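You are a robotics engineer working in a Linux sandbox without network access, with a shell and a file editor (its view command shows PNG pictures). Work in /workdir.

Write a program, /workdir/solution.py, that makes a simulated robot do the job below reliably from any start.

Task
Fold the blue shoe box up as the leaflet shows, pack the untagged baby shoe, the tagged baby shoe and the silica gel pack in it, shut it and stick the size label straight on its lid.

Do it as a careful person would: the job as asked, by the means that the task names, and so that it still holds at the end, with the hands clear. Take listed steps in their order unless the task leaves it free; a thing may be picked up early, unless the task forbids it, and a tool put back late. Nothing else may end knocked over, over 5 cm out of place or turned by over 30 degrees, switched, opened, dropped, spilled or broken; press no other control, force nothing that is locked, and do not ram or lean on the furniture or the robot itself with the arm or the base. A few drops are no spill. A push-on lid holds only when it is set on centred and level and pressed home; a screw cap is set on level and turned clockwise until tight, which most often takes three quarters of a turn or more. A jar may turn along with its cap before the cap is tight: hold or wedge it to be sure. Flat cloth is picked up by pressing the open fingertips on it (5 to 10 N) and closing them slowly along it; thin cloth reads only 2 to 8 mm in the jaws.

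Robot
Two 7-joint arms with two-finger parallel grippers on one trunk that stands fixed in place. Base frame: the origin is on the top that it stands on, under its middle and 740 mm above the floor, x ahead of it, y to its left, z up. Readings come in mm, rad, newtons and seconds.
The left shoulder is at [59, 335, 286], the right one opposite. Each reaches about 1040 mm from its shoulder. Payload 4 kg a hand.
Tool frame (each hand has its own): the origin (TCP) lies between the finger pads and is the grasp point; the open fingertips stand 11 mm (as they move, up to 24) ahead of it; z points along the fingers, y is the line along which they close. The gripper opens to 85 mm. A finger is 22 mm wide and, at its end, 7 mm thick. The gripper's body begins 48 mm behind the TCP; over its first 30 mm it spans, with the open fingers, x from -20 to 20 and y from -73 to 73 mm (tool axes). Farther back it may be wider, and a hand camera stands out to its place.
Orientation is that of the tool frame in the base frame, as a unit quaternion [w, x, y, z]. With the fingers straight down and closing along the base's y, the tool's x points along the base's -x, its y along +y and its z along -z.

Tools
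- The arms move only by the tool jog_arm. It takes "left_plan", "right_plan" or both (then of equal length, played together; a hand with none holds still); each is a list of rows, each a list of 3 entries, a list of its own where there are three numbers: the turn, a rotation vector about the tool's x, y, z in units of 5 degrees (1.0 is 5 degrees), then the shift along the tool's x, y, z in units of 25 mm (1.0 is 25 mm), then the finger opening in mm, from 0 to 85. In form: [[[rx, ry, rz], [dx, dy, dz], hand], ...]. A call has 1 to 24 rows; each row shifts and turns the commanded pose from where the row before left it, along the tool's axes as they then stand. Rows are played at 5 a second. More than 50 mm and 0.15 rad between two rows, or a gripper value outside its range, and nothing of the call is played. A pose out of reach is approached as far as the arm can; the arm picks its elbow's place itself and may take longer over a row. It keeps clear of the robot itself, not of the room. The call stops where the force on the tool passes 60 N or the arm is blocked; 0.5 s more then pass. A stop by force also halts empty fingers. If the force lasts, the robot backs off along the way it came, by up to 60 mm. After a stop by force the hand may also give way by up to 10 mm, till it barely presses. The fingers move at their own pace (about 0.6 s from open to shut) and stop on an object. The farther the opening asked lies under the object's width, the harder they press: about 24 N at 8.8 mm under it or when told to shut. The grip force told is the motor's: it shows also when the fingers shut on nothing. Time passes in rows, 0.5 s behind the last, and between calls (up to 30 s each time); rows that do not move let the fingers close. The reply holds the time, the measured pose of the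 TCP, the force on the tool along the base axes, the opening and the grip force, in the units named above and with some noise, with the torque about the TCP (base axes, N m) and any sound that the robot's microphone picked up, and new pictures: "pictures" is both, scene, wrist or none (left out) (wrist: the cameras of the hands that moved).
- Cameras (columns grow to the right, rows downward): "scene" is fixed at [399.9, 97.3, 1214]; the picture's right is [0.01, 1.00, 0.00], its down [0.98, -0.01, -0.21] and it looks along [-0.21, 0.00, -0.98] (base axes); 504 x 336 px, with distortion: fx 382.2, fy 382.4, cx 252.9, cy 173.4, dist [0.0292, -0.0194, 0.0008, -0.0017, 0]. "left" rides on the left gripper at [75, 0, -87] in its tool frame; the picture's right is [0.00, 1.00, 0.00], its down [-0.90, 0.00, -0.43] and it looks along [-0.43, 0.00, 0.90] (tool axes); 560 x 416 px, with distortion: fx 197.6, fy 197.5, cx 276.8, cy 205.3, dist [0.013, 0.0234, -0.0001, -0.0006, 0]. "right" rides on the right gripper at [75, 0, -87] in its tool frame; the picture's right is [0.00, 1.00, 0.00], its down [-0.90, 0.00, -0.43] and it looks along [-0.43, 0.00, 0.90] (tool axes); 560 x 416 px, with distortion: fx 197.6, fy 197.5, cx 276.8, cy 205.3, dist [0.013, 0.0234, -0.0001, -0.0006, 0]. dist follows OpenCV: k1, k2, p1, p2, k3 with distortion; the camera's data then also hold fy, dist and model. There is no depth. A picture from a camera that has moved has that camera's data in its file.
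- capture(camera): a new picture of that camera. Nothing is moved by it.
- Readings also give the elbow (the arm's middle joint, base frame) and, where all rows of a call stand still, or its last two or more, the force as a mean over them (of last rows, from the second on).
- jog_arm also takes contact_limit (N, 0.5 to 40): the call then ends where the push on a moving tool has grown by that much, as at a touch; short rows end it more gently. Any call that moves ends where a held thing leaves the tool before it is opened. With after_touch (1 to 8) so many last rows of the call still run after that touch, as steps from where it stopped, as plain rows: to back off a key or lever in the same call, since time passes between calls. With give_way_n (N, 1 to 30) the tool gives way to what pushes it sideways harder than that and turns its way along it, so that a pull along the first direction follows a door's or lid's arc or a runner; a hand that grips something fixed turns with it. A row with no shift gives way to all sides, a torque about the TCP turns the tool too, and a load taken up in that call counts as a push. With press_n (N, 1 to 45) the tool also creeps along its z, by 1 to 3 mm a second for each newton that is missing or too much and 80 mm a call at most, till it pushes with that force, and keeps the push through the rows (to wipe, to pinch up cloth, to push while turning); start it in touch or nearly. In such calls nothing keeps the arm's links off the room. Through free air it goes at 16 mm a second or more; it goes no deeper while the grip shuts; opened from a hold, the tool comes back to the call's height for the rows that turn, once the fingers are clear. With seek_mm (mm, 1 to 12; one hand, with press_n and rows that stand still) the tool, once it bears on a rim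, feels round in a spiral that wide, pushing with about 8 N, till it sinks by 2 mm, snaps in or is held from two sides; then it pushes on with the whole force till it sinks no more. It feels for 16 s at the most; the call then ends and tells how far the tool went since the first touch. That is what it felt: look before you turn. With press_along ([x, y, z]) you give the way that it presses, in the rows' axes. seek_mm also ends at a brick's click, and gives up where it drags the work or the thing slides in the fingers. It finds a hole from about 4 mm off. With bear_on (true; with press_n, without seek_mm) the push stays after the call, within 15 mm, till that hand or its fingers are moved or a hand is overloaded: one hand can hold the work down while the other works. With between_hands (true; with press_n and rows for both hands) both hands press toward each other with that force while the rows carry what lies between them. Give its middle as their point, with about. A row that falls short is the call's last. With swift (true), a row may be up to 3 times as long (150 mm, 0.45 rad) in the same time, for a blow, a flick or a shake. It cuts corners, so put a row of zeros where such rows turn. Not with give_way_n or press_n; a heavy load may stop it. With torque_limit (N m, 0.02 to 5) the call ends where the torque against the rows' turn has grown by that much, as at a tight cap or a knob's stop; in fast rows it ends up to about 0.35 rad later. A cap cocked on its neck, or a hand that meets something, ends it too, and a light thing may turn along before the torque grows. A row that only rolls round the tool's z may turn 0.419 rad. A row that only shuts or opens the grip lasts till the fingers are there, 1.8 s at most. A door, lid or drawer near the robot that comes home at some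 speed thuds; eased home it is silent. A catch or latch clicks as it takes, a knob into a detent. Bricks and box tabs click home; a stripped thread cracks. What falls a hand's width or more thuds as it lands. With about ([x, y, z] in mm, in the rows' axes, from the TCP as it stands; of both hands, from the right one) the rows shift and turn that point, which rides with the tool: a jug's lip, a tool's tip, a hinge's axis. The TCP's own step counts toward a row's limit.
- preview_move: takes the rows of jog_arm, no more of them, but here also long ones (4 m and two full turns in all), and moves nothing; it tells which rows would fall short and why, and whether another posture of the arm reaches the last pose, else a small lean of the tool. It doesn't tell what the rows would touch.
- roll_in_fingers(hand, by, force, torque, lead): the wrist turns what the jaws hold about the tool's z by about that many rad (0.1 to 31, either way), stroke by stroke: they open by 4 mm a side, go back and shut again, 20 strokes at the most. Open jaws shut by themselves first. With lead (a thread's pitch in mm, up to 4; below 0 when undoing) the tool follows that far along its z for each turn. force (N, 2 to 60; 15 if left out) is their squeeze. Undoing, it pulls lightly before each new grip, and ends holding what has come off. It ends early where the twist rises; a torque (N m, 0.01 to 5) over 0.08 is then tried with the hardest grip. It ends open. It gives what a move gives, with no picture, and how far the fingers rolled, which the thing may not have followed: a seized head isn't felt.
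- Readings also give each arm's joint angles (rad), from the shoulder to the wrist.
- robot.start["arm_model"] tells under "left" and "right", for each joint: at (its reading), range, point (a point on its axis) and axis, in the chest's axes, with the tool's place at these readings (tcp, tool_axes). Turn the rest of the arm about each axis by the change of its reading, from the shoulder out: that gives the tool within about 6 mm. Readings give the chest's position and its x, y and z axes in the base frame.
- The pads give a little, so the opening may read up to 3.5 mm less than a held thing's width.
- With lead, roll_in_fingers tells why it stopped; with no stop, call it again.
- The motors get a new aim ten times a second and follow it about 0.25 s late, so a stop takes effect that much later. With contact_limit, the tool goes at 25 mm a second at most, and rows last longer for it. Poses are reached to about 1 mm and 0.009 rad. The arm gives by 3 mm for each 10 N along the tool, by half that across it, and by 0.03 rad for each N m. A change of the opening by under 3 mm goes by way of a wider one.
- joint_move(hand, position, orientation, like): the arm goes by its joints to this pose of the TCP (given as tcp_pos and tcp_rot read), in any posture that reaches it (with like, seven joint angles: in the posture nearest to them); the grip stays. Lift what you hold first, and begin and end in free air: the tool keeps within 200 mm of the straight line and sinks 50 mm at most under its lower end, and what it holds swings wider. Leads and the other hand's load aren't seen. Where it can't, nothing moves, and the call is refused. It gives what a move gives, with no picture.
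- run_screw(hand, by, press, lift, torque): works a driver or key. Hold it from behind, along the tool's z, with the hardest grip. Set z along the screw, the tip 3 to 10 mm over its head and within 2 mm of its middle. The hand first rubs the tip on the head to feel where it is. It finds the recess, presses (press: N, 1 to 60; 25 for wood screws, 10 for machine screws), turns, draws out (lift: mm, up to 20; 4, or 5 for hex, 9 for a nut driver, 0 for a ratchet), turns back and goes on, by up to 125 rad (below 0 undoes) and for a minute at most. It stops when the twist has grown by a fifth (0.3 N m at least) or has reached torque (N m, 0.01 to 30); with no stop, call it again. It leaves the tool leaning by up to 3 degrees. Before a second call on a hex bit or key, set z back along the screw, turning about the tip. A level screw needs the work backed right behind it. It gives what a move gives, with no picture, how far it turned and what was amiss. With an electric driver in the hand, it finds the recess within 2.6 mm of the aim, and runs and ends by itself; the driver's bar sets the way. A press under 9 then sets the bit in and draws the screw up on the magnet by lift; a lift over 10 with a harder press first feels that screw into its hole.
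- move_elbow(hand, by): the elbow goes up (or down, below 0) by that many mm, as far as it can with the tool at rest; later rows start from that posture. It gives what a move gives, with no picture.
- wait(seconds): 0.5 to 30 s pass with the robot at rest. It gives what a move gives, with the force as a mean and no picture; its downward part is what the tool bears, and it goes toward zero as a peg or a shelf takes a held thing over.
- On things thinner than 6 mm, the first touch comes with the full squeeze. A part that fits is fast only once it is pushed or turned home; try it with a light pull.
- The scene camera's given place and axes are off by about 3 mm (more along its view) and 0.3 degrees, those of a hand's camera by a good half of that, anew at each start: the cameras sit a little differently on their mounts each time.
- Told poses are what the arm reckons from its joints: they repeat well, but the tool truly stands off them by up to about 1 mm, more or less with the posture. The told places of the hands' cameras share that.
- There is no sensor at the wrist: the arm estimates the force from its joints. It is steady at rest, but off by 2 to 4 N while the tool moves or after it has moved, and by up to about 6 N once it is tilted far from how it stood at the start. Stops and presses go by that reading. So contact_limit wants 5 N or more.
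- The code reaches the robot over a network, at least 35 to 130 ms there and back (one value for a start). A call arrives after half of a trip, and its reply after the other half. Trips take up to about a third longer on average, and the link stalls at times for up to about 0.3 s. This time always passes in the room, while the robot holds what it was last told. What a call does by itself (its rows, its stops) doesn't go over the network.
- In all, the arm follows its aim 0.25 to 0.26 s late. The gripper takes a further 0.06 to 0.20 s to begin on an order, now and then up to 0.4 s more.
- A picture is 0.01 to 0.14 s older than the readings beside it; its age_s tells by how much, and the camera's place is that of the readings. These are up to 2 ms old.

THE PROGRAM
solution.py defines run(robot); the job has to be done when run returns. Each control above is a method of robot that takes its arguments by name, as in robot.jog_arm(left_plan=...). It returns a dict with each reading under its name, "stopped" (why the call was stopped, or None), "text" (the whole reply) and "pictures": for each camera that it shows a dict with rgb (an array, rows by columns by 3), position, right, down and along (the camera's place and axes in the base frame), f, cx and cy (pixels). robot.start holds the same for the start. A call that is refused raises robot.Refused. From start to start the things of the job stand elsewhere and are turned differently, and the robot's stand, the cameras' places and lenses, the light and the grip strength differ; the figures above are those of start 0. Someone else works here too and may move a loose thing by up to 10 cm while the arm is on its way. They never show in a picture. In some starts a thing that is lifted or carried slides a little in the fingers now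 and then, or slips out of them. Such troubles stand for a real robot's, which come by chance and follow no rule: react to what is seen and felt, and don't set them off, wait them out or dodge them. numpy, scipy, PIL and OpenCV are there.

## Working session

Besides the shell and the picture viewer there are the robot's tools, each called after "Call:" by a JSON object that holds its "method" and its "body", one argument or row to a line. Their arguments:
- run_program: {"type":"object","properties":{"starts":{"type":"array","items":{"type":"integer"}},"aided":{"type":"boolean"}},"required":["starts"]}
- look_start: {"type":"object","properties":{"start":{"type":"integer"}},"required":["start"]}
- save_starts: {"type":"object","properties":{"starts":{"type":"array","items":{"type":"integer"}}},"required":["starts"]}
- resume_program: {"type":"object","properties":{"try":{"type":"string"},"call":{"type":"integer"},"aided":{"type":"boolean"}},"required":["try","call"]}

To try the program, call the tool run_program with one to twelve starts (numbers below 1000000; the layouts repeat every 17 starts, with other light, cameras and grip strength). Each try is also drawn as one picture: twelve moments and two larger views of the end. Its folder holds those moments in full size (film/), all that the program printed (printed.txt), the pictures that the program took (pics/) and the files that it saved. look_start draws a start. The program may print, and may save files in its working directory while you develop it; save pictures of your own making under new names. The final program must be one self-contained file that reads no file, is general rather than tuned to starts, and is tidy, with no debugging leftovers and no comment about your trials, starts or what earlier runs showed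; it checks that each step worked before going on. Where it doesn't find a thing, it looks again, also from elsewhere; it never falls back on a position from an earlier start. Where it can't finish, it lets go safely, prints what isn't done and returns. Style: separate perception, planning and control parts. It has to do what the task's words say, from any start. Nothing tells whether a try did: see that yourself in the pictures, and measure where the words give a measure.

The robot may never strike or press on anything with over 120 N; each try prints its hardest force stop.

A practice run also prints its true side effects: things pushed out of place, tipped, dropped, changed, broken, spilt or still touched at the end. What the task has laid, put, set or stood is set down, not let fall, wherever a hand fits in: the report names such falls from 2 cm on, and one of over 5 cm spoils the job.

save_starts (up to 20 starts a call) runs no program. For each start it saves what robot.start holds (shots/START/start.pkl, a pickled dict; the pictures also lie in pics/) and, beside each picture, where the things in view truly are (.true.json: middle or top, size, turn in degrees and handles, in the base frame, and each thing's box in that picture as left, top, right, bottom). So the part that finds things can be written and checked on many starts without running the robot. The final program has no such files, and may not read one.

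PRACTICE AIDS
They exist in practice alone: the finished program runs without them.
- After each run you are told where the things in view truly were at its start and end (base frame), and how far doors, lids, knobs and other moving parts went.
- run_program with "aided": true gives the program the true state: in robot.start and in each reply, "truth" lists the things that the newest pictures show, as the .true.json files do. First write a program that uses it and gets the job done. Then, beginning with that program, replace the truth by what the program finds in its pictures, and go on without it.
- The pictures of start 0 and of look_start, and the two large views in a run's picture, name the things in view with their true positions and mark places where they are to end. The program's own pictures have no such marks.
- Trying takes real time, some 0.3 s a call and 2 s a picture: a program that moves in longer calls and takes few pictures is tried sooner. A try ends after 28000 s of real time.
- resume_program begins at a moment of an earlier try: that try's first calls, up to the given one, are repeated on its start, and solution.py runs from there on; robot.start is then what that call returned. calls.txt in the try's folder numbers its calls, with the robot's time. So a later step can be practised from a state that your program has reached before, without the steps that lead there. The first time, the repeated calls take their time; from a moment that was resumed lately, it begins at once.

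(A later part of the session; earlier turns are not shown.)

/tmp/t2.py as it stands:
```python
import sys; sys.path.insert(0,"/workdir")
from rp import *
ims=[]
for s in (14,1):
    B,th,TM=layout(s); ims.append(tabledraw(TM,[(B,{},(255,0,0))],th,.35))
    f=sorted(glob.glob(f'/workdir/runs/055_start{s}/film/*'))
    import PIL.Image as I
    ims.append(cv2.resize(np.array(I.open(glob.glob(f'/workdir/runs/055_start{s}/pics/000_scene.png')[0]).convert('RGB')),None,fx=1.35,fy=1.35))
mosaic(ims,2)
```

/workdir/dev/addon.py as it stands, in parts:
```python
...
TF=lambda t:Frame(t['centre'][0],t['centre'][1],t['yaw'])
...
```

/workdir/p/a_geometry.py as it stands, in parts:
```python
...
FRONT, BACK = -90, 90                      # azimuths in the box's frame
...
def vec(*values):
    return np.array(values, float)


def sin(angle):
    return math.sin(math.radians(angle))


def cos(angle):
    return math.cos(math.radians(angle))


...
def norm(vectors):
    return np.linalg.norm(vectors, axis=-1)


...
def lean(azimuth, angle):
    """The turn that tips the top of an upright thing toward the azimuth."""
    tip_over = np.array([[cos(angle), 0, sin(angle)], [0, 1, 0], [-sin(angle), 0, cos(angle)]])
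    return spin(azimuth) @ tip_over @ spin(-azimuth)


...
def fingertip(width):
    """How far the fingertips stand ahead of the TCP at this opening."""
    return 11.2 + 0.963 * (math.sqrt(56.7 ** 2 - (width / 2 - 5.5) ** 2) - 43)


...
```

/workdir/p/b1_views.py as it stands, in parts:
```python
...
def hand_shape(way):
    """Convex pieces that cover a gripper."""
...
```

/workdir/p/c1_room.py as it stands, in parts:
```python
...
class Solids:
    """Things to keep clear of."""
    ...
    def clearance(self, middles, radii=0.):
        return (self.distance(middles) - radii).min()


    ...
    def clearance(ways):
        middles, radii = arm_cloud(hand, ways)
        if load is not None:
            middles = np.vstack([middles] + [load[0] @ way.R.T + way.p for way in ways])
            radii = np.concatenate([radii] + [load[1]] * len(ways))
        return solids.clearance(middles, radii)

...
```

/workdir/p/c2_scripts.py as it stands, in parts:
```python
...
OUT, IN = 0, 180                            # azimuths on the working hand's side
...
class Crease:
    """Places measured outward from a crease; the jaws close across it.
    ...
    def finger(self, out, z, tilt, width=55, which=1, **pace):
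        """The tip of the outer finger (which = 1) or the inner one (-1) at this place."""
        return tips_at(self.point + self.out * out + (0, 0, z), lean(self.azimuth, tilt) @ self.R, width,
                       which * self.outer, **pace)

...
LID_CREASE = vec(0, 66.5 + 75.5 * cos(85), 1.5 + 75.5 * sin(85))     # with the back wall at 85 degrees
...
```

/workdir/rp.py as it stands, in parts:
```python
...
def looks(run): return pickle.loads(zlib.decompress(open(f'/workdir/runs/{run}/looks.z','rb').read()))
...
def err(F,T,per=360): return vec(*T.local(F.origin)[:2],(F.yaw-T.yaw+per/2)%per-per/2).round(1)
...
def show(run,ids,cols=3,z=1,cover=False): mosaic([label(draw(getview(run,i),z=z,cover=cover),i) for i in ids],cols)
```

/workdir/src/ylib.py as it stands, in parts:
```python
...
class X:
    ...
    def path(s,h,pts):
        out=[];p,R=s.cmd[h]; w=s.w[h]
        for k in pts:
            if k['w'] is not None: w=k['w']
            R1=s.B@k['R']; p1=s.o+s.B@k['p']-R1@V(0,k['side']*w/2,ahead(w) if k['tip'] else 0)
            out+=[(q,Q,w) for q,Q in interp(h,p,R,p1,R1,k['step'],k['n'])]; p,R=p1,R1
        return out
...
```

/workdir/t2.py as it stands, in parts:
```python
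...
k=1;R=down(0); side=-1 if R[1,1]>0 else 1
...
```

```bash
cd /workdir; sed -n '/== 6/,/== 9/p' runs/060_start23/log.txt | cut -c1-250; cat > t1.py <<'E'
import sys; sys.path.insert(0,"/workdir")
from rp import *
show('060_start23',[64,65,66,67,68,69],3)
E
python3 t1.py
```

```text
== 6 pack the untagged shoe call 148 t341
 149 t347 come_to> 16 l [  76. -165.  166.] r50 r [ 330. -560.  330.] r6
  SEE#55 untagged shoe True (array([  55.6, -136.9,   63.2]), array([ 2.1,  0.3, -1.8])) ([55.0, -139.0, 31.0], 65.0, 0)
 151 t349 come_to> 1 l [  75. -165.  166.] r48 r [ 330. -560.  330.] r6
 152 t352 pack 13 l e[ 0.3  0.2 -0.2] F[-1. -1. -4.] w8.0 r45
 153 t358 pack 17 l e[-0.2 -0.3  0.2] F[ 1. -0. -1.] w8.0 r90
  LOOK#56 pack moved[1.  0.4 0. ] err[ 2.3  0.8 -0.2] q0.98 n369 0.4s front=89/89 back=86/84 rfe=87/90 rbe=90/90 ro=91/90 rt=90/88 ri=90/92 lfe=89/- lbe=90/- lo=91/- lt=90/- li=90/- 
 156 t360 pack 2 l e[0.1 0.1 0.5] F[-1. -1. -1.] w8.0 r86
 157 t364 pack 7 l e[-0.5  0.4  0.4] F[-0. -2. -3.] w8.0 r65
 158 t366 pack 8 l e[-0.2  0.8  0.4] F[-1.  0. -1.] w18.4 r96
  INBOX untag [27.3 29.2 88. ] z[3.0, 65.0] tilt0
== 7 pack the tagged shoe call 158 t366
 160 t373 come_to> 28 l [ 304. -207.  166.] r-68 r [ 330. -560.  330.] r6
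  SEE#58 tagged shoe True (array([ 313.7, -174. ,  -44.5]), array([-0.9,  1.9, -0.5])) ([313.0, -176.0, 31.0], -44.0, 0)
 162 t375 come_to> 1 l [ 304. -206.  166.] r-69 r [ 330. -560.  330.] r6
 163 t379 pack 13 l e[-0.6  0.8  0.1] F[-2. -1. -3.] w7.7 r-69
 165 t387 pack 30 l e[-0.8  1.4 -1.4] F[-0. -2.  0.] w7.7 r84
  LOOK#59 pack moved[-0.   0.2  0.1] err[ 2.3  1.  -0.1] q0.98 n314 0.4s front=88/- back=86/- rfe=90/- rbe=90/90 ro=91/90 rt=90/88 ri=90/92 lfe=90/- lbe=90/- lo=91/- lt=90/- li=90/- 
 168 t388 pack 2 l e[ 0.3  0.8 -1.4] F[-0. -1. -2.] w7.7 r80
 169 t392 pack 7 l e[-0.1  1.1 -1. ] F[-1. -1. -1.] w7.7 r61
 170 t395 pack 8 l e[ 0.4  0.6 -1. ] F[ 0. -0. -1.] w18.4 r88
  INBOX untag [26.8 32.1 91. ] z[3.0, 65.0] tilt0 tagge [ 26.1 -26.9  91. ] z[3.0, 65.0] tilt0
== 8 pack the silica gel pack call 170 t395
 171 t398 come_to> 14 l [102.  24. 140.] r116 r [ 330. -560.  330.] r6
  SEE#61 silica gel pack True (array([102.5,  24.2,  56.8]), array([ 1.3,  0.2, -0.2])) ([102.0, 23.0, 13.0], 57.0, 0)
 173 t400 come_to> 1 l [103.  24. 140.] r117 r [ 330. -560.  330.] r6
 174 t404 pack 13 l e[ 0.1  1.  -0.9] F[ 0. -1. -2.] w30.4 r103
 175 t408 pack 18 l e[-0.1  1.  -1.2] F[-0. -2. -0.] w30.4 r102
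  LOOK#62 pack moved[-1.  -0.5 -0.2] err[ 1.2  0.5 -0.3] q0.92 n147 0.4s front=88/- back=86/- rfe=90/- rbe=90/- ro=90/- rt=90/- ri=90/- lfe=89/90 lbe=90/90 lo=91/90 lt=90/85 li=90/94 
 178 t410 pack 2 l e[ 1.   1.4 -1.7] F[-2. -1. -2.] w30.4 r100
 179 t414 pack 7 l e[ 0.6  1.1 -2. ] F[ 0.  0. -1.] w30.4 r87
 180 t416 pack 8 l e[ 0.2  1.2 -1.3] F[ 0.  0. -2.] w38.1 r105
  INBOX untag [26.8 32.1 91. ] z[3.0, 65.0] tilt0 tagge [ 26.1 -26.9  91. ] z[3.0, 65.0] tilt0 silic [-72.   -0.5  -1. ] z[3.0, 28.0] tilt0
== 9 shut the box call 180 t416
```

View /workdir/v/a.png

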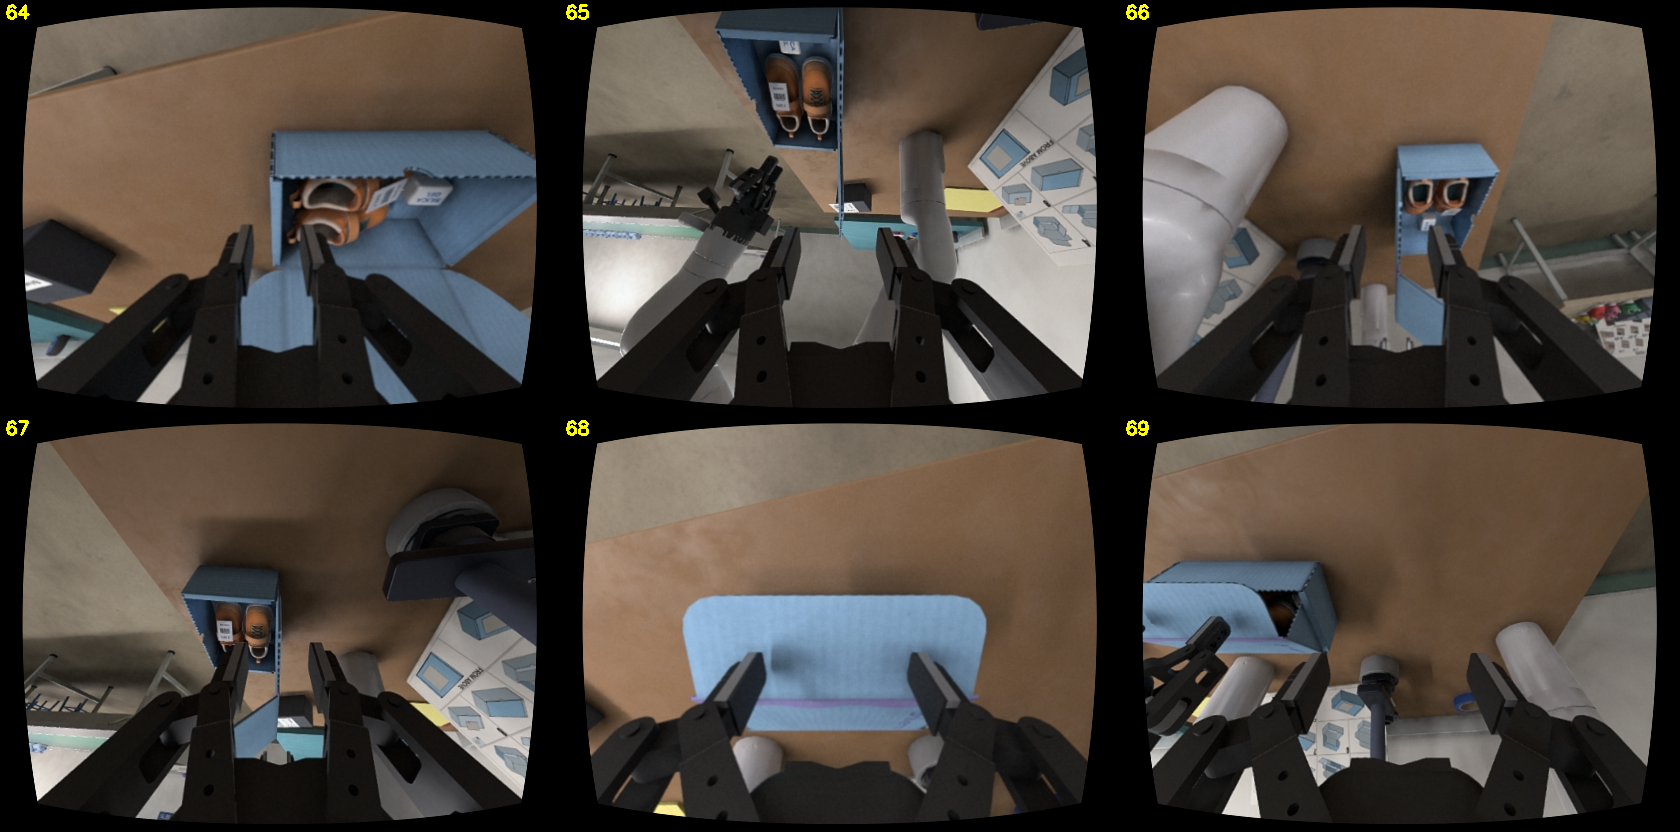

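```bash
cd /workdir; cat > t1.py <<'E'
import sys; sys.path.insert(0,"/workdir")
from rp import *
L=looks('060_start23')
for i in (64,66,67,69,74):
    T=L[i]['truth']; B=TF(T['blue shoe box'])
    print(i,[ (k[:6],err(TF(T[k]),B),T[k]['tilt'],T[k]['foot_top_z']) for k in T if 'baby' in k])
E
python3 t1.py; for s in 28 30; do echo "### $s"; sed -n '/== 2/,$p' runs/060_start$s/log.txt | grep -v TIGHT | cut -c1-210 | sed -n '8,42p'; done; grep -l grain *.py
```

```text
### 28
 48 t105 lift_edge 7 r e[ 0.7  0.3 -1.7] F[1. 1. 0.] w54.8 r-80
  LOOK#25 fold_front_wall moved[-0.7  2.3 -0.9] err[ 0.7  0.1 -0. ] q0.95 n292 0.4s front?=19/18 
 51 t110 fold_front_wall 20 r e[ 0.4 -4.3  4.6] F[-1. -3. 14.] w57.2 r-66
 53 t125 fold_front_wall 8 r e[-0.5 -0.1 -1. ] F[-1.  1.  0.] w40.0 r-77
 54 t127 fold_front_wall 6 l e[-0.5  1.1  0.1] F[-3. -3. -1.] w0.0 r51
  LOOK#27 fold_front_wall moved[-1.5  2.3 -1.4] err[-0.7 -0.6 -0.4] q0.96 n573 0.4s front?=87/87 rfe=-11/-11 lfe=-10/-11 
 57 t133 fold_back_wall> 24 l [281. -18. 143.] r-94
 58 t136 fold_back_wall> 12 r [ 340. -225.  133.] r-8
  LOOK#29 fold_back_wall moved[-1.6 -0.2 -0.1] err[-2.2 -0.8 -0.5] q0.94 n568 0.3s front=86/87 rfe=-10/- rbe?=1/0 lfe=6/-11 
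 61 t138 fold_back_wall 6 r e[-0.2  0.3  8.1] F[-1.  5. 27.] w0.0 r-1
 62 t141 lift_edge 10 l e[5.7 0.7 0.3] F[ 9. -1.  3.] w58.0 r-80
 63 t143 lift_edge 6 l e[ 6.1  1.4 -1. ] F[ 9. -1.  0.] w57.6 r-83
 64 t145 lift_edge 7 l e[-0.7  0.9  1. ] F[-4. -0.  1.] w55.5 r-87
 65 t150 fold_back_wall 21 l e[0.1 0.3 0.5] F[-1.  1. -3.] w2.8 r-15
 66 t155 fold_back_wall 19 l e[-0.1 -0.1  3.2] F[-1. -1.  6.] w4.0 r-103
 67 t156 fold_back_wall 3 l e[ 0.2 -0.8 10.7] F[ 5.  1. 22.] w4.0 r-103
 68 t158 fold_back_wall 6 r e[-0.1 -0.  -1.1] F[ 0.  0. -1.] w0.0 r-7
== 3 fold the first side wall call 68 t158
 69 t160 fold_ears> 5 r [ 349. -390.  131.] r56
  LOOK#31 fold_ears moved[-0.6 -3.   1. ] err[-1.  -0.7  0.5] q0.74 n279 0.5s front=86/- back=86/- rfe=0/-11 rbe=56/58 
 73 t168 fold_ears 30 r e[ 1.  -0.5 -1.4] F[-1.  1.  0.] w0.0 r36
  LOOK#33 fold_ears moved[ 0.6 -4.9  1.7] err[ 0.3 -1.6  0.2] q0.87 n286 0.5s front=85/86 back=87/85 rfe=-12/-11 rbe=57/58 lfe=-10/-11 lbe?=80/- 
 77 t176 fold_ears 32 r e[-0.2  0.8 -2.2] F[ 2.  1. -1.] w58.0 r-67
  LOOK#35 fold_ears moved[1.5 2.5 0. ] err[-1.3 -0.2  0.2] q0.88 n344 0.6s front=88/- back=86/85 rfe=0/-11 rbe=59/60 lfe?=50/23 lbe=80/- 
 81 t184 fold_ears 28 r e[-0.8  0.3 -2. ] F[-1.  1. -0.] w54.0 r-72
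 82 t187 fold_ears> 12 r [ 343. -426.  143.] r37
  LOOK#37 fold_ears moved[-0.1 -1.5  0.3] err[-0.4 -0.6  0.5] q0.89 n315 0.7s front=87/- back=87/85 rfe=0/-11 rbe=58/60 lfe?=78/- lbe?=81/- 
 85 t189 raise_side_wall> 1 r [ 346. -426.  143.] r37
 86 t191 lift_edge 10 r e[-5.  -0.8  0.4] F[-8.  3.  5.] w56.8 r48
 87 t193 lift_edge 6 r e[-6.5 -1.2 -1.2] F[-12.   2.   1.] w57.2 r46
 88 t195 lift_edge 8 r e[-0.1 -0.2 -2.4] F[ 2.  1. -0.] w54.8 r63
 89 t200 raise_side_wall 17 r e[-1.6 -0.1 -1.6] F[-3.  1.  1.] w3.2 r23
 90 t206 raise_side_wall 21 r e[-0.1 -0.2 -2.1] F[ 0.  2. -1.] w0.0 r46
  LOOK#39 raise_side_wall moved[ 0.6 -1.   0.4] err[-0.8 -0.7 -0. ] q0.72 n319 0.6s front=90/- back=87/85 rfe=2/-11 rbe=58/60 lfe=78/- lbe=81/- lo?=16/- lt=31/1 li?=23/33 
  TROUBLE Trouble('the side panel did not stay folded') ['raise_side_wall', 'expect_fold']
### 30
 42 t91 lift_edge 7 r e[ 0.2 -0.  -2.6] F[1. 0. 1.] w55.3 r-103
  LOOK#23 fold_front_wall moved[-0.4  1.2 -0.9] err[ 1.6 -0.2  0. ] q0.96 n297 0.6s front?=20/18 
 45 t96 fold_front_wall 20 r e[ 0.6 -5.3  4.6] F[ 1. -5. 15.] w56.8 r-110
 47 t111 fold_front_wall 8 r e[-0.  -0.6 -2.5] F[ 0. -0. -1.] w40.1 r-105
 48 t113 fold_front_wall 6 l e[-0.5 -0.9  0.3] F[ 1. -1. -0.] w0.0 r61
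  LOOK#25 fold_front_wall moved[-2.   1.8 -1. ] err[ 0.6 -0.5  0. ] q0.91 n511 0.5s front?=87/87 rfe=-12/-12 lfe=3/-12 
 51 t119 fold_back_wall> 24 l [315.  -2. 143.] r-86
 52 t122 fold_back_wall> 12 r [ 391. -203.  133.] r-33
  LOOK#27 fold_back_wall moved[-0.5  0.7 -0. ] err[0.  0.2 0. ] q0.90 n558 0.5s front=87/87 rfe=-11/- rbe?=-1/0 lfe=5/-12 
 55 t125 fold_back_wall 6 r e[ 0.8 -0.7  8. ] F[-2.  3. 30.] w0.0 r-36
 56 t127 lift_edge 10 l e[ 4.4 -1.4  0.3] F[11.  0.  4.] w57.2 r-73
 57 t129 lift_edge 6 l e[ 5.5 -0.9 -1. ] F[ 9.  1. -0.] w57.6 r-75
 58 t131 lift_edge 7 l e[-0.8 -0.1 -0.4] F[ 2. -2. -1.] w55.7 r-73
 59 t136 fold_back_wall 21 l e[-0.6 -0.8 -0.6] F[-2. -0. -1.] w2.9 r-14
 60 t141 fold_back_wall 19 l e[-0.8 -0.6  2.1] F[5. 2. 4.] w3.6 r-91
 61 t142 fold_back_wall 3 l e[-0.8 -0.7 10.9] F[ 8.  3. 20.] w3.6 r-91
 62 t144 fold_back_wall 6 r e[ 0.1 -0.4 -3. ] F[ 0. -1.  1.] w0.0 r-33
== 3 fold the first side wall call 62 t144
 63 t145 fold_ears> 5 r [ 412. -366.  131.] r18
  LOOK#29 fold_ears moved[-0.9 -2.3  0.2] err[ 0.2 -0.1  0.2] q0.76 n308 0.5s front=87/- back=86/- rfe=-0/-12 rbe=55/56 
 67 t153 fold_ears 30 r e[ 0.5 -0.8 -3.1] F[-0.  0. -0.] w0.0 r5
  LOOK#31 fold_ears moved[ 0.2 -4.8  1.3] err[ 1.3 -0.9 -0.4] q0.89 n294 0.5s front=86/87 back=87/85 rfe=-12/-12 rbe=55/56 lfe=-11/-12 lbe?=80/- 
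 71 t161 fold_ears 32 r e[-0.   0.1 -3.4] F[-0. -0.  1.] w57.6 r-89
  LOOK#33 fold_ears moved[ 1.1  3.3 -0.9] err[ 0.4 -0.6 -0.4] q0.90 n350 0.5s front=89/- back=86/85 rfe=0/-12 rbe=56/58 lfe?=50/30 lbe=80/- 
 75 t169 fold_ears 28 r e[-0.8 -0.6 -2.9] F[-0. -1. -1.] w53.6 r-93
 76 t172 fold_ears> 12 r [ 398. -403.  143.] r11
  LOOK#35 fold_ears moved[-0.6  0.1  0. ] err[-0.2  0.6 -0.4] q0.91 n318 0.6s front=87/- back=86/85 rfe=0/-12 rbe=56/57 lfe?=80/- lbe?=81/- 
 79 t174 raise_side_wall> 1 r [ 398. -404.  143.] r11
 80 t176 lift_edge 10 r e[-5.5 -1.9  0.1] F[-9.  1.  8.] w57.6 r4
 81 t178 lift_edge 6 r e[-6.7 -1.3 -2. ] F[-13.  -1.   2.] w57.6 r5
 82 t180 lift_edge 8 r e[-0.5 -0.5 -3.1] F[-0.  0.  2.] w55.3 r27
 83 t185 raise_side_wall 17 r e[-2.  -0.5 -2.9] F[-4.  0.  0.] w3.2 r-7
 84 t191 raise_side_wall 21 r e[ 0.4 -0.9 -2.9] F[-0.  0.  1.] w0.0 r23
  LOOK#37 raise_side_wall moved[ 0.6 -1.5  0.5] err[-0.6  1.1  0.1] q0.76 n363 0.6s front=90/- back=86/85 rfe=1/-12 rbe=56/57 lfe=80/- lbe=81/- lo?=30/- lt=30/1 li?=8/34 
 88 t200 latch_side_wall 38 r e[ 1.6 -0.9 13.9] F[-1.  8. 40.] w46.7 r-10Traceback (most recent call last):
  File "/workdir/t1.py", line 6, in <module>
    print(i,[ (k[:6],err(TF(T[k]),B),T[k]['tilt'],T[k]['foot_top_z']) for k in T if 'baby' in k])
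                         ~~^^^^^^
  File "/workdir/ptest.py", line 23, in <lambda>
    TF=lambda t:Frame(*t['centre'][:2],t['yaw'])
                                       ~^^^^^^^
KeyError: 'yaw'
```

```bash
cd /workdir; cat > t1.py <<'E'
import sys; sys.path.insert(0,"/workdir")
from rp import *
L=looks('060_start23')
for i in (64,66,67,69,74):
    T=L[i]['truth']; B=TF(T['blue shoe box'])
    print(i,[ (k[:6],err(TF(T[k]),B),T[k]['tilt'],T[k]['foot_top_z']) for k in ('untagged baby shoe','tagged baby shoe')])
for s in (19,20,21,22,23,24,25,27,28,29,30,32):
    import re
    t=open(f'runs/060_start{s}/log.txt').read()
    print(s,re.findall(r'fold_ears moved(\[.*?\]).*? ([lr]fe\?=\d+/[-\d]+)',t))
E
python3 t1.py; cat t2.py | head -40; cat t3.py | head -40
```

```text
64 [('untagg', array([26.8, 32.1, 91. ]), 0, [3.0, 65.0]), ('tagged', array([ 26.1, -26.9,  91. ]), 0, [3.0, 65.0])]
66 [('untagg', array([25.3, 32.4, 91. ]), 0, [3.0, 65.0]), ('tagged', array([ 24.6, -26.8,  92. ]), 0, [3.0, 65.0])]
67 [('untagg', array([25.3, 32.4, 91. ]), 0, [3.0, 65.0]), ('tagged', array([ 24.6, -26.8,  92. ]), 0, [3.0, 65.0])]
69 [('untagg', array([27.4, 31.8, 91. ]), 0, [3.0, 65.0]), ('tagged', array([ 26.1, -29.6,  92. ]), 0, [3.0, 65.0])]
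74 [('untagg', array([27.6, 30.8, 91. ]), 0, [3.0, 65.0]), ('tagged', array([ 25.3, -30.7,  92. ]), 0, [3.0, 65.0])]
19 [('[-1.4  0.6 -0.2]', 'lfe?=50/55'), ('[-0.8  0.2 -0.1]', 'lfe?=79/-')]
20 [('[-0.6  3.  -1.1]', 'lfe?=49/56'), ('[-1.3  0.4 -0.2]', 'lfe?=78/-'), ('[-0.2 -0.5 -0.1]', 'rfe?=50/53'), ('[1.1 0.4 0.1]', 'rfe?=78/-')]
21 [('[ 0.7  3.7 -0.9]', 'lfe?=50/55'), ('[-0.9 -0.6  0.2]', 'lfe?=78/-'), ('[-0.6  2.5 -0.2]', 'rfe?=50/53'), ('[ 1.7  0.4 -0. ]', 'rfe?=78/-')]
22 [('[2.  2.8 0.9]', 'rfe?=50/57'), ('[-0.2 -0.3 -0.1]', 'rfe?=78/-')]
23 [('[0.5 0.9 0.3]', 'rfe?=50/55'), ('[1.1 0.6 0.2]', 'rfe?=79/-'), ('[ 1.7 -0.6  0.3]', 'lfe?=51/53'), ('[-2.   0.2 -0.1]', 'lfe?=80/-')]
24 [('[0.2 0.1 0. ]', 'rfe?=50/53'), ('[0.7 0.2 0.1]', 'rfe?=78/-')]
25 [('[2.5 1.9 0.7]', 'rfe?=49/57'), ('[1.2 0.3 0.1]', 'rfe?=78/-'), ('[-0.7 -0.7  0.1]', 'lfe?=51/52'), ('[-0.9 -0.3  0.1]', 'lfe?=79/-')]
27 [('[ 2.2 -1.3  0.3]', 'lfe?=51/51'), ('[ 0.4  0.9 -0.5]', 'lfe?=81/-')]
28 [('[1.5 2.5 0. ]', 'lfe?=50/23'), ('[-0.1 -1.5  0.3]', 'lfe?=78/-')]
29 [('[1.5 1.  0.5]', 'rfe?=50/55'), ('[ 0.6  0.  -0. ]', 'rfe?=78/-'), ('[0.2 0.3 0.5]', 'lfe?=51/52'), ('[-1.4  0.4  0. ]', 'lfe?=82/-')]
30 [('[ 1.1  3.3 -0.9]', 'lfe?=50/30'), ('[-0.6  0.1  0. ]', 'lfe?=80/-')]
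32 [('[-2.2  2.  -0.7]', 'lfe?=50/56'), ('[-1.2  0.1 -0.2]', 'lfe?=80/-'), ('[-1.1  1.1 -0.4]', 'rfe?=50/52'), ('[1.8 0.8 0. ]', 'rfe?=77/-')]
from geo import *
k=1;R=down(0); side=-1 if R[1,1]>0 else 1
O=lambda u,v,w,z=46,**kw:wp((k*u,v,z),R,w,side,**kw)
for q,e in [(O(138,-180,56),-45),(O(138,-125,56),0),(O(134,-82,58),70),(O(108,-82,58),97),(O(106,-68.5,45),100),(O(72,-68.5,45),140),(O(72,-68.5,16),167)]:
    print(pose(q,0)[0],clear(q,{'fw':88,'bw':88,'rfe':e,'rbe':90},lim=8))
exec(open('geo.py').read())
exec(open('src/z2.py').read())
L=Lid(x,85)
base=dict(fw=89,bw=85,rfe=90,lfe=90,rbe=90,lbe=90,row=90,low=90,rwt=90,lwt=90,riw=90,liw=90)
def wing(k,t,e,lam,d0,s0,w=None,d=0,cam=0):
    Rl=lean(-90,t); Rw=Rl@rz(-k*e); R=Rw@lean(90-90*k,lam)@down(90-90*k+cam)
    return x.wp(L.H+Rl@V(97*k,0,0)+Rw@V(d0*k,0,s0)-R[:,2]*(ahead(0)+d),R,w,tip=False)
for f in (45,56):
  for lam,d0,s0 in ((15,54,75),(18,55,85),(20,54,80),(22,54,70),(25,50,75),(25,54,85)):
    for t,e,w in ((-5,0,30),(-5,50,3),(-5,97,3),(38,92,3),(38,90,16)):
        a=dict(base,l=t+5,tf=f,rlw=e,llw=e)
        print(f,lam,d0,s0,t,e,'|',', '.join(c for c in clear(wing(1,t,e,lam,d0,s0,w),a,lim=8).split(', ') if not c.startswith('pad') or 'rlw' not in c))
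```

```bash
cd /workdir; for d in runs/05[4-9]* runs/060*; do if grep -q "== 9" $d/log.txt 2>/dev/null; then echo "### $d"; sed -n '/== 9/,/== 10/p' $d/log.txt | grep -E "!|fold_flap 7|shut_lid (2[0-9]|4[0-9]|1[0-9]) |LOOK|INBOX" | sed -E 's/ (rfe|rbe|ro|rt|ri|lfe|lbe|lo|lt|li)=[-0-9]+\/[-0-9]+//g' | grep -vE "shut_lid (11|18) |LOOK.*fold_flap" | cut -c1-170 | head -9; fi; done 2>&1 | head -120; grep -n "" runs/060_start23/calls.txt | sed -n '196,203p' | cut -c1-200
```

```text
### runs/058_start0
  LOOK#65 shut_lid moved[ 1.6 -0.6 -0.2] err[ 1.7  0.5 -0.4] q0.83 n291 0.5s front=90/- back=83/- flap?=53/55 
 195 t439 shut_lid 23 l e[ 1.  -1.2 -1.2] F[-1. -0. -0.] w3.3 r2 r e[-1.2  0.3 -1. ] F[ 3. -1.  6.] w3.3 r-43
 197 t447 shut_lid 20 l e[-0.2 -1.1 -1.6] F[ 1. -0.  2.] w85.2 r159
 200 t460 shut_lid 44 l e[ 0.9 -1.  -0.5] F[ 0. -1. -0.] w84.9 r47
  LOOK#67 shut_lid moved[-1.5 10.8 -0. ] err[-0.8 -0.1 -0.4] q1.00 n610 0.6s front=87/89 back=86/- lid=94/94 flap=87/85 rw=89/- lw=89/- 
  LOOK#69 shut_lid moved[0.6 0.5 0. ] err[-0.2  0.5 -0.4] q1.00 n616 0.6s front=89/- back=87/- lid?=94/- flap=87/- rw=89/88 lw=89/89 
  INBOX untag [-25.3 -34.9 -90. ] z[3.0, 65.0] tilt0 tagge [-23.1  27.4 -89. ] z[3.0, 65.0] tilt0 silic [76.2 -5.9  0. ] z[3.0, 28.0] tilt0
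### runs/058_start16
 180 t405 fold_flap 7 l e[-0.5  0.6  0.2] F[-1.  1.  2.] w9.6 r16
  LOOK#65 shut_lid moved[ 2.3 -0.1 -0.2] err[2.7 0.3 0.3] q0.87 n236 0.5s front=90/- back=84/- flap?=56/55 
 189 t431 shut_lid 23 l e[ 0.1 -1.5  0.6] F[-0. -1.  3.] w2.8 r11 r e[-0.2 -0.3  0.3] F[-0.  3.  4.] w2.8 r-51
 191 t438 shut_lid 20 l e[-1.5 -0.6 -0.1] F[ 1. -0.  2.] w85.2 r162
 194 t451 shut_lid 44 l e[-1.  -0.9 -0.1] F[0. 1. 0.] w85.2 r62
  LOOK#67 shut_lid moved[ 0.6 16.5  0.6] err[-0.6 -0.2 -0.2] q1.00 n529 0.6s front=88/90 back=87/- lid=93/94 flap=87/86 rw=89/88 lw=89/89 
  LOOK#69 shut_lid moved[ 0.5 -0.4  0.2] err[-0.1 -0.7  0. ] q0.99 n614 0.5s front=89/- back=88/- lid?=94/95 flap=87/- rw=89/88 lw=89/88 
  INBOX untag [-24.3 -34.8 -90. ] z[3.0, 65.0] tilt0 tagge [-25.3  28.  -88. ] z[3.0, 65.0] tilt0 silic [71.7 -3.6 91. ] z[3.0, 28.0] tilt0
### runs/058_start9
 174 t388 fold_flap 7 r e[ 3.5 -3.7  6.8] F[ 2. -2. 20.] w33.9 r-25
  LOOK#61 shut_lid moved[-8.8 -9.8  2.3] err[-0.7  0.9  0.4] q0.91 n283 0.4s front=90/- back=86/- flap?=55/54 
 183 t414 shut_lid 23 r e[ 0.1 -1.3 -0.9] F[-3.  0.  1.] w2.9 r-16 l e[-0.  -0.8  0.2] F[-3. -2.  5.] w2.9 r50
 185 t422 shut_lid 20 r e[-0.3 -1.3 -1.9] F[-1. -0. -0.] w85.3 r-160
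 188 t435 shut_lid 44 r e[ 0.5 -1.5 -1.1] F[-2.  0. -1.] w85.3 r-66
  LOOK#63 shut_lid moved[-1.5 16.6 -0.1] err[-0.  -0.3 -0.7] q1.00 n599 0.5s front=88/89 back=87/- lid=94/93 flap=87/86 rw=89/89 lw=89/- 
  LOOK#65 shut_lid moved[ 0.4 -0.5 -0. ] err[ 0.3 -0.8 -0.8] q0.99 n564 0.5s front=89/- back=87/- lid?=94/- flap=87/- rw=89/89 lw=89/88 
  INBOX untag [-25.6 -35.2 -90. ] z[3.0, 65.0] tilt0 tagge [-25.   25.3 -89. ] z[3.0, 65.0] tilt0 silic [ 68.4 -10.6 -92. ] z[3.0, 28.0] tilt0
### runs/060_start20
  LOOK#70 shut_lid moved[1.4 1.6 1.1] err[ 0.7  2.1 -0. ] q0.88 n276 0.4s front=90/- back=83/- flap?=52/55 
 198 t454 shut_lid 23 r e[0.3 1.3 0.2] F[ 3. -1.  1.] w2.9 r-34 l e[ 0.2  0.1 -0.4] F[1. 3. 4.] w3.2 r37
 200 t461 shut_lid 20 r e[ 0.5  2.3 -0.3] F[ 1.  2. -0.] w85.1 r-87
 201 t464 shut_lid 12 l e[ 0.6 -0.5 -0.9] F[0. 1. 1.] w85.1 r38
 203 t474 shut_lid 44 r e[0.7 2.2 0.2] F[ 1. -1. -2.] w85.1 r-7
  LOOK#72 shut_lid moved[-1.4 16.8  0.8] err[-1.4  0.7 -0.2] q0.99 n589 0.4s front=88/90 back=88/- lid=93/94 flap=87/86 rw=89/89 lw=89/88 
  LOOK#74 shut_lid moved[ 0.7 -0.2 -0. ] err[-0.8  0.5 -0.2] q1.00 n671 0.5s front=90/- back=87/- lid?=95/95 flap=87/- rw=89/88 lw=89/88 
  INBOX untag [23.9 32.5 89. ] z[3.0, 65.0] tilt0 tagge [ 21.1 -28.5  90. ] z[3.0, 65.0] tilt0 silic [-71.3  -2.   90. ] z[3.0, 28.0] tilt0
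### runs/060_start21
 197 t434 fold_flap 7 l e[-0.3 -0.4 -1.7] F[-2. -1.  2.] w9.5 r17
  LOOK#72 shut_lid moved[-1.5  0.1  0.3] err[-0.4  0.6  0. ] q0.86 n250 0.4s front=89/- back=85/- flap?=54/55 
 206 t459 shut_lid 23 l e[ 0.4 -1.4 -1.2] F[-6. -1.  3.] w3.2 r13 r e[-0.  -1.  -0.7] F[ 1. -5.  4.] w3.2 r-59
 208 t466 shut_lid 20 l e[ 0.  -1.5 -0.9] F[2. 0. 2.] w85.2 r163
 209 t470 shut_lid 12 r e[-0.3  0.1 -1.1] F[ 0. -1.  0.] w85.2 r-63
   ! 210 ['stopped in row 13 (left hand): the held thing left the tool; the commanded pose is now the measured one']
 212 t480 shut_lid 44 l e[-0.4  0.7 -0.3] F[ 0.  0. -2.] w84.8 r67
  LOOK#74 shut_lid moved[-1.4 14.2 -0.1] err[ 0.  -1.1 -0.1] q1.00 n545 0.6s front=88/89 back=87/- lid=93/94 flap=87/85 rw=89/89 lw=89/89 
  LOOK#76 shut_lid moved[ 0.  -0.2  0.2] err[ 0.  -1.3  0.1] q1.00 n565 0.5s front=89/- back=87/- lid?=95/96 flap=87/- rw=89/88 lw=89/89 
### runs/060_start23
 184 t423 fold_flap 7 l e[-0.7 -1.   4.6] F[-2. -2. 14.] w34.4 r-11
   ! 188 ['stopped in row 5 (left hand): the held thing left the tool; the commanded pose is now the measured one']
  LOOK#66 shut_lid moved[ 8.4  0.6 -0.7] err[ 1.2  1.3 -0. ] q0.96 n385 0.4s front=89/- back=85/- flap?=55/54 
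 194 t452 shut_lid 23 l e[ 0.4  0.1 -0.5] F[-1. -3. -4.] w2.9 r-12 r e[ 0.  -0.1  0.8] F[-3.  2. -2.] w3.2 r-50
 196 t459 shut_lid 20 l e[-0.  -0.4 -1.1] F[ 0. -0.  1.] w84.8 r153
   ! 198 ['stopped in row 12 (left hand): the held thing left the tool; the commanded pose is now the measured one']
   ! 199 ['stopped in row 6 (left hand): the held thing left the tool; the commanded pose is now the measured one']
 201 t474 shut_lid 44 l e[-0.2  0.1 -0.3] F[-0. -0. -1.] w85.1 r35
  LOOK#68 shut_lid moved[ 0.9 23.3  0.1] err[-0.2 -5.3  0.1] q0.61 n453 1.7s front=91/89 back=81/- lid=95/67 flap=87/38 rw=89/88 lw=89/89 
### runs/060_start25
 176 t394 fold_flap 7 l e[-0.5  1.6  0.8] F[ 1. -3. -1.] w9.6 r-27
  LOOK#66 shut_lid moved[-0.2 -0.3  0.3] err[0.5 0.2 0. ] q0.94 n267 0.5s front=89/- back=86/- flap?=56/55 
 185 t419 shut_lid 23 l e[-0.2  0.5  1.4] F[-1. -3. -0.] w3.2 r36 r e[-1.1  0.6 -0.9] F[-1. -0.  1.] w3.2 r-60
 187 t426 shut_lid 20 l e[0.1 0.2 0.3] F[ 2. -1. -1.] w85.2 r103
 190 t438 shut_lid 44 l e[-0.1  0.8  1.4] F[ 2. -2. -2.] w85.2 r9
  LOOK#68 shut_lid moved[-0.9 13.7  0.3] err[-0.6 -2.3  0.3] q1.00 n562 0.5s front=88/89 back=85/- lid=93/94 flap=87/86 rw=89/89 lw=89/89 
  LOOK#70 shut_lid moved[ 1.4  0.9 -0.1] err[ 0.7 -1.4  0.2] q0.99 n694 0.5s front=90/- back=87/- lid?=95/96 flap=87/- rw=89/88 lw=89/89 
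  INBOX untag [-23.6  30.4 -90. ] z[3.0, 65.0] tilt0 tagge [-24.9 -31.8 -91. ] z[3.0, 65.0] tilt0 silic [74.7 -3.1  1. ] z[3.0, 28.0] tilt0
### runs/060_start29
 179 t399 fold_flap 7 l e[-0.6  1.7 -1.2] F[-0.  0. -1.] w9.7 r6
  LOOK#64 shut_lid moved[-1.3 -0.4  0.1] err[ 0.8  0.5 -0.2] q0.86 n221 0.4s front=90/- back=85/- flap?=53/55 
 188 t425 shut_lid 23 l e[-0.  -0.2 -0.4] F[-2. -1.  3.] w2.9 r4 r e[-0.5 -0.6 -1.1] F[ 0. -3.  1.] w2.9 r-57
 190 t433 shut_lid 20 l e[-0.7 -0.6 -0.6] F[-2.  2. -0.] w85.1 r161
 193 t446 shut_lid 44 l e[-0.6 -0.6 -0.2] F[-0.  0. -3.] w85.1 r51
  LOOK#66 shut_lid moved[ 0.4 13.3  0. ] err[-0.3 -0.7 -0.2] q1.00 n534 0.5s front=88/90 back=88/- lid=93/94 flap=87/86 rw=89/89 lw=89/89 
  LOOK#68 shut_lid moved[0. 0. 0.] err[ 0.8 -0.5 -0.1] q0.99 n600 0.4s front=89/- back=88/- lid?=94/95 flap=87/- rw=89/89 lw=89/89 
  INBOX untag [-25.5 -33.9 -91. ] z[3.0, 65.0] tilt0 tagge [-23.3  28.4 -88. ] z[3.0, 65.0] tilt0 silic [ 70.9  -4.8 -89. ] z[3.0, 28.0] tilt0
### runs/060_start32
 177 t411 fold_flap 7 r e[-1.2  0.1 -0.4] F[ 1. -1.  2.] w9.6 r9
  LOOK#64 shut_lid moved[-0.5 -0.1 -0. ] err[-0.2  1.2 -0.3] q0.95 n294 0.5s front=89/- back=86/- flap?=55/55 
 186 t438 shut_lid 23 r e[-0.3 -0.6 -0.5] F[2. 3. 2.] w3.3 r10 l e[ 1.2 -0.4 -1.8] F[-1. -0.  1.] w3.3 r50
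 188 t446 shut_lid 20 r e[-0.2 -0.7 -0.1] F[1. 2. 3.] w85.1 r-156
   ! 190 ['stopped in row 11 (right hand): the held thing left the tool; the commanded pose is now the measured one']
 193 t461 shut_lid 44 r e[-0.7  1.  -0.5] F[-1. -1. -1.] w85.1 r-40
  LOOK#66 shut_lid moved[ 0.9 15.3 -0.4] err[-0.2 -0.5  0.4] q1.00 n598 0.5s front=88/89 back=88/- lid=93/94 flap=87/85 rw=89/89 lw=89/88 
  LOOK#68 shut_lid moved[ 0.2 -0.7 -0.1] err[ 0.1 -1.2  0.2] q1.00 n581 0.5s front=89/- back=86/- lid?=95/96 flap=87/- rw=89/89 lw=89/88 
  INBOX untag [ 24.9 -34.3  91. ] z[3.0, 65.0] tilt0 tagge [23.6 27.6 88. ] z[3.0, 65.0] tilt0 silic [-69.7  -5.2 -89. ] z[3.0, 28.0] tilt0
196:196 458.9 s jog_arm
197:197 461.6 s jog_arm
198:198 464.6 s jog_arm
199:199 466.3 s jog_arm
200:200 471.7 s jog_arm
201:201 473.6 s jog_arm
202:202 473.7 s capture
203:203 473.9 s capture
```

```bash
cd /workdir; cat ptest.py | head -40; cat > t1.py <<'E'
import sys; sys.path.insert(0,"/workdir")
from rp import *
def astride(lid, fold, width=None, tilt=None, **pace):
    crease = Crease((20, 0), BACK, 0, OUT)
    _, v, z = LID_CREASE + lean(FRONT, lid) @ (0, 1.5, 129 - 47)
    return crease.finger(v, z, 90 - lid - fold / 2 if tilt is None else -tilt, 94 * cos(fold / 2) + 3 * sin(fold / 2) if width is None else width, **pace)
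wall=Solids([(vec(0,-66.5,38),np.eye(3),vec(108,2,38.5))])
def pts(w):
    P=[]
    for p in hand_shape(w):
        for i in range(len(p)):
            for j in range(i): P+= [p[i]+(p[j]-p[i])*s for s in np.linspace(0,1,12)]
    return np.array(P)
for a in [(61,125),(63,125),(65,125),(67,125),(69,125),(65,118),(67,115),(69,110),(71,110),(62,0,60,28),(64,0,75,24),(66,0,85,20),(66,0,60,28),(68,0,60,26),(68,0,75,22),(70,0,85,16),(80,0,85,16)]:
    w=astride(*a); 
    inner=w.p+w.R@vec(0,w.width/2*(1 if w.R[1,1]<0 else -1),fingertip(w.width))
    print(a,'clear %.1f'%wall.clearance(pts(w)),inner.round(),round(w.width))
E
python3 t1.py
```

```text
import sys,time,json,glob,os; sys.path.insert(0,'/workdir')
import tools; from tools import save
import numpy as np
np.set_printoptions(precision=2,suppress=True,linewidth=200)
src=''.join(open('/workdir/p/'+f).read() for f in sorted(os.listdir('/workdir/p')) if f[0] in 'abc')
exec(src)
from mock import things
def handway(c,w):
    # tool pose from camera data
    Rc=np.array([c['right'],c['down'],c['along']]).T; Tc=np.array([[0,1,0],[-.9026,0,-.4305],[-.4305,0,.9026]]).T
    R=Rc@Tc.T; return Way(c['position']-R@vec(75,0,-87),R,w)
BASES=[capsule(vec(60,s*330,0),vec(60,s*330,330),50) for s in (1,-1)]+[capsule(vec(0,0,0),vec(0,0,100),45),capsule(vec(0,0,100),vec(-125,0,600),25),brick((-100,62),(-25,25),(90,108))]
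def views(files,widths,mounts=None,casts=None):
    mounts={} if mounts is None else mounts; casts={} if casts is None else casts; out=[]
    for f,w in zip(files,widths):
        c=tools.load(f); n=f[:-4].split('_')[-1]
        v=View(n,c,casts.get(n,0),mounts,BASES+(hand_shape(handway(c,w)) if n!='scene' else [])); v.file=f
        v.rgb=cv2.undistort(c['rgb'],np.array([[c['f'],0,c['cx']],[0,c['fy'],c['cy']],[0,0,1]]),c['dist']); out.append(v)
    E=Eyes(None); E.balance(out[:7]); [setattr(v,'colour',v.classes(E.casts.get(v.camera,0))) for v in out]
    return out
def survey(s):
    f=sorted(glob.glob(f'/workdir/runs/055_start{s}/pics/*.png')); return views(f,[85]*7+[50]*4),json.load(open(f'/workdir/runs/055_start{s}/truth.json'))
TF=lambda t:Frame(*t['centre'][:2],t['yaw'])
def draw(v,parts=(),z=2,cover=True,crop=None):
    im=v.rgb.copy()
    if cover: im[~v.open]=im[~v.open]*.5+(0,90,0)
    im=cv2.resize(im,None,fx=z,fy=z,interpolation=cv2.INTER_CUBIC)
    for col,pieces in parts:
        a,b,sh,n,e,f=v.outline(pieces,col,3); C=np.vstack(pieces); m=v.project(C[a]*(1-sh)+C[b]*sh)
        for p,q,k in zip(m,e,f):
            cv2.circle(im,tuple(np.int32((p+.5)*z*8-4)),6,(0,255,0) if k and norm(p-q)<1.6 else (255,0,0),-1,shift=3)
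    if crop is not None:
        c=v.project(vec(*crop[:3])); im=cv2.getRectSubPix(im,(crop[3],crop[3]),tuple(map(float,np.clip((c+.5)*z,0,5000))))
    return im
def mosaic(ims,cols,name='a'):
    H=max(i.shape[0] for i in ims); W=max(i.shape[1] for i in ims)
    ims=[np.pad(i,((0,H-i.shape[0]),(0,W-i.shape[1]),(0,0))) for i in ims]
    while len(ims)%cols: ims.append(ims[0]*0)
    save(name,np.vstack([np.hstack(ims[i:i+cols]) for i in range(0,len(ims),cols)]))
import pickle
(61, 125) clear 23.3 [ 20. -36.  92.] 46
(63, 125) clear 20.5 [ 20. -37.  89.] 46
(65, 125) clear 17.7 [ 20. -37.  85.] 46
(67, 125) clear 14.7 [ 20. -37.  81.] 46
(69, 125) clear 11.6 [ 20. -37.  77.] 46
(65, 118) clear 13.3 [ 20. -43.  84.] 51
(67, 115) clear 8.7 [ 20. -46.  80.] 53
(69, 110) clear 3.6 [ 20. -50.  76.] 56
(71, 110) clear 1.3 [ 20. -50.  72.] 56
(62, 0, 60, 28) clear 8.7 [ 20. -52.  88.] 60
(64, 0, 75, 24) clear 5.4 [ 20. -68.  84.] 75
(66, 0, 85, 20) clear 12.5 [ 20. -81.  82.] 85
(66, 0, 60, 28) clear 3.3 [ 20. -54.  83.] 60
(68, 0, 60, 26) clear 1.3 [ 20. -56.  83.] 60
(68, 0, 75, 22) clear 4.2 [ 20. -72.  81.] 75
(70, 0, 85, 16) clear 16.4 [ 20. -85.  83.] 85
(80, 0, 85, 16) clear 19.4 [ 20. -89.  69.] 85
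```

```bash
cd /workdir; cat >> t1.py <<'E'
print()
for a in [(58,125),(61,125),(62,0,60,28),(64,0,75,24),(63,0,48,29),(65,0,51,24),(66,0,55,19),(66,0,62,16),(67,0,74,16),(68,0,85,16)]:
    w=astride(*a); inner=w.p+w.R@vec(0,w.width/2*(1 if w.R[1,1]<0 else -1),fingertip(w.width))
    c=LID_CREASE+lean(FRONT,a[0])@(0,0,129); d=(inner-c)[1:]; r=norm(d); ang=math.degrees(math.atan2(-d[0],-d[1])-1.5/r)
    tip=c[1:]+69.3*vec(-sin(ang),-cos(ang)); hit=c[2]-math.sqrt(69.3**2-(c[1]+65)**2)
    print(a,'clear %.1f'%wall.clearance(pts(w)),'lever %.0f fold %.0f'%(r,180-ang-a[0]),'tip',tip.round(),'hit z %.0f'%hit)
E
python3 t1.py | tail -11
```

```text
(58, 125) clear 27.2 lever 47 fold 125 tip [-33.  76.] hit z 82
(61, 125) clear 23.3 lever 47 fold 125 tip [-33.  70.] hit z 75
(62, 0, 60, 28) clear 8.7 lever 50 fold 107 tip [-54.  69.] hit z 72
(64, 0, 75, 24) clear 5.4 lever 56 fold 90 tip [-73.  71.] hit z 68
(63, 0, 48, 29) clear 18.9 lever 43 fold 120 tip [-39.  66.] hit z 70
(65, 0, 51, 24) clear 14.5 lever 39 fold 112 tip [-47.  62.] hit z 65
(66, 0, 55, 19) clear 13.5 lever 37 fold 103 tip [-58.  61.] hit z 63
(66, 0, 62, 16) clear 14.4 lever 38 fold 92 tip [-71.  65.] hit z 63
(67, 0, 74, 16) clear 13.0 lever 46 fold 79 tip [-85.  70.] hit z 61
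(68, 0, 85, 16) clear 16.5 lever 55 fold 70 tip [-93.  73.] hit z 58
```

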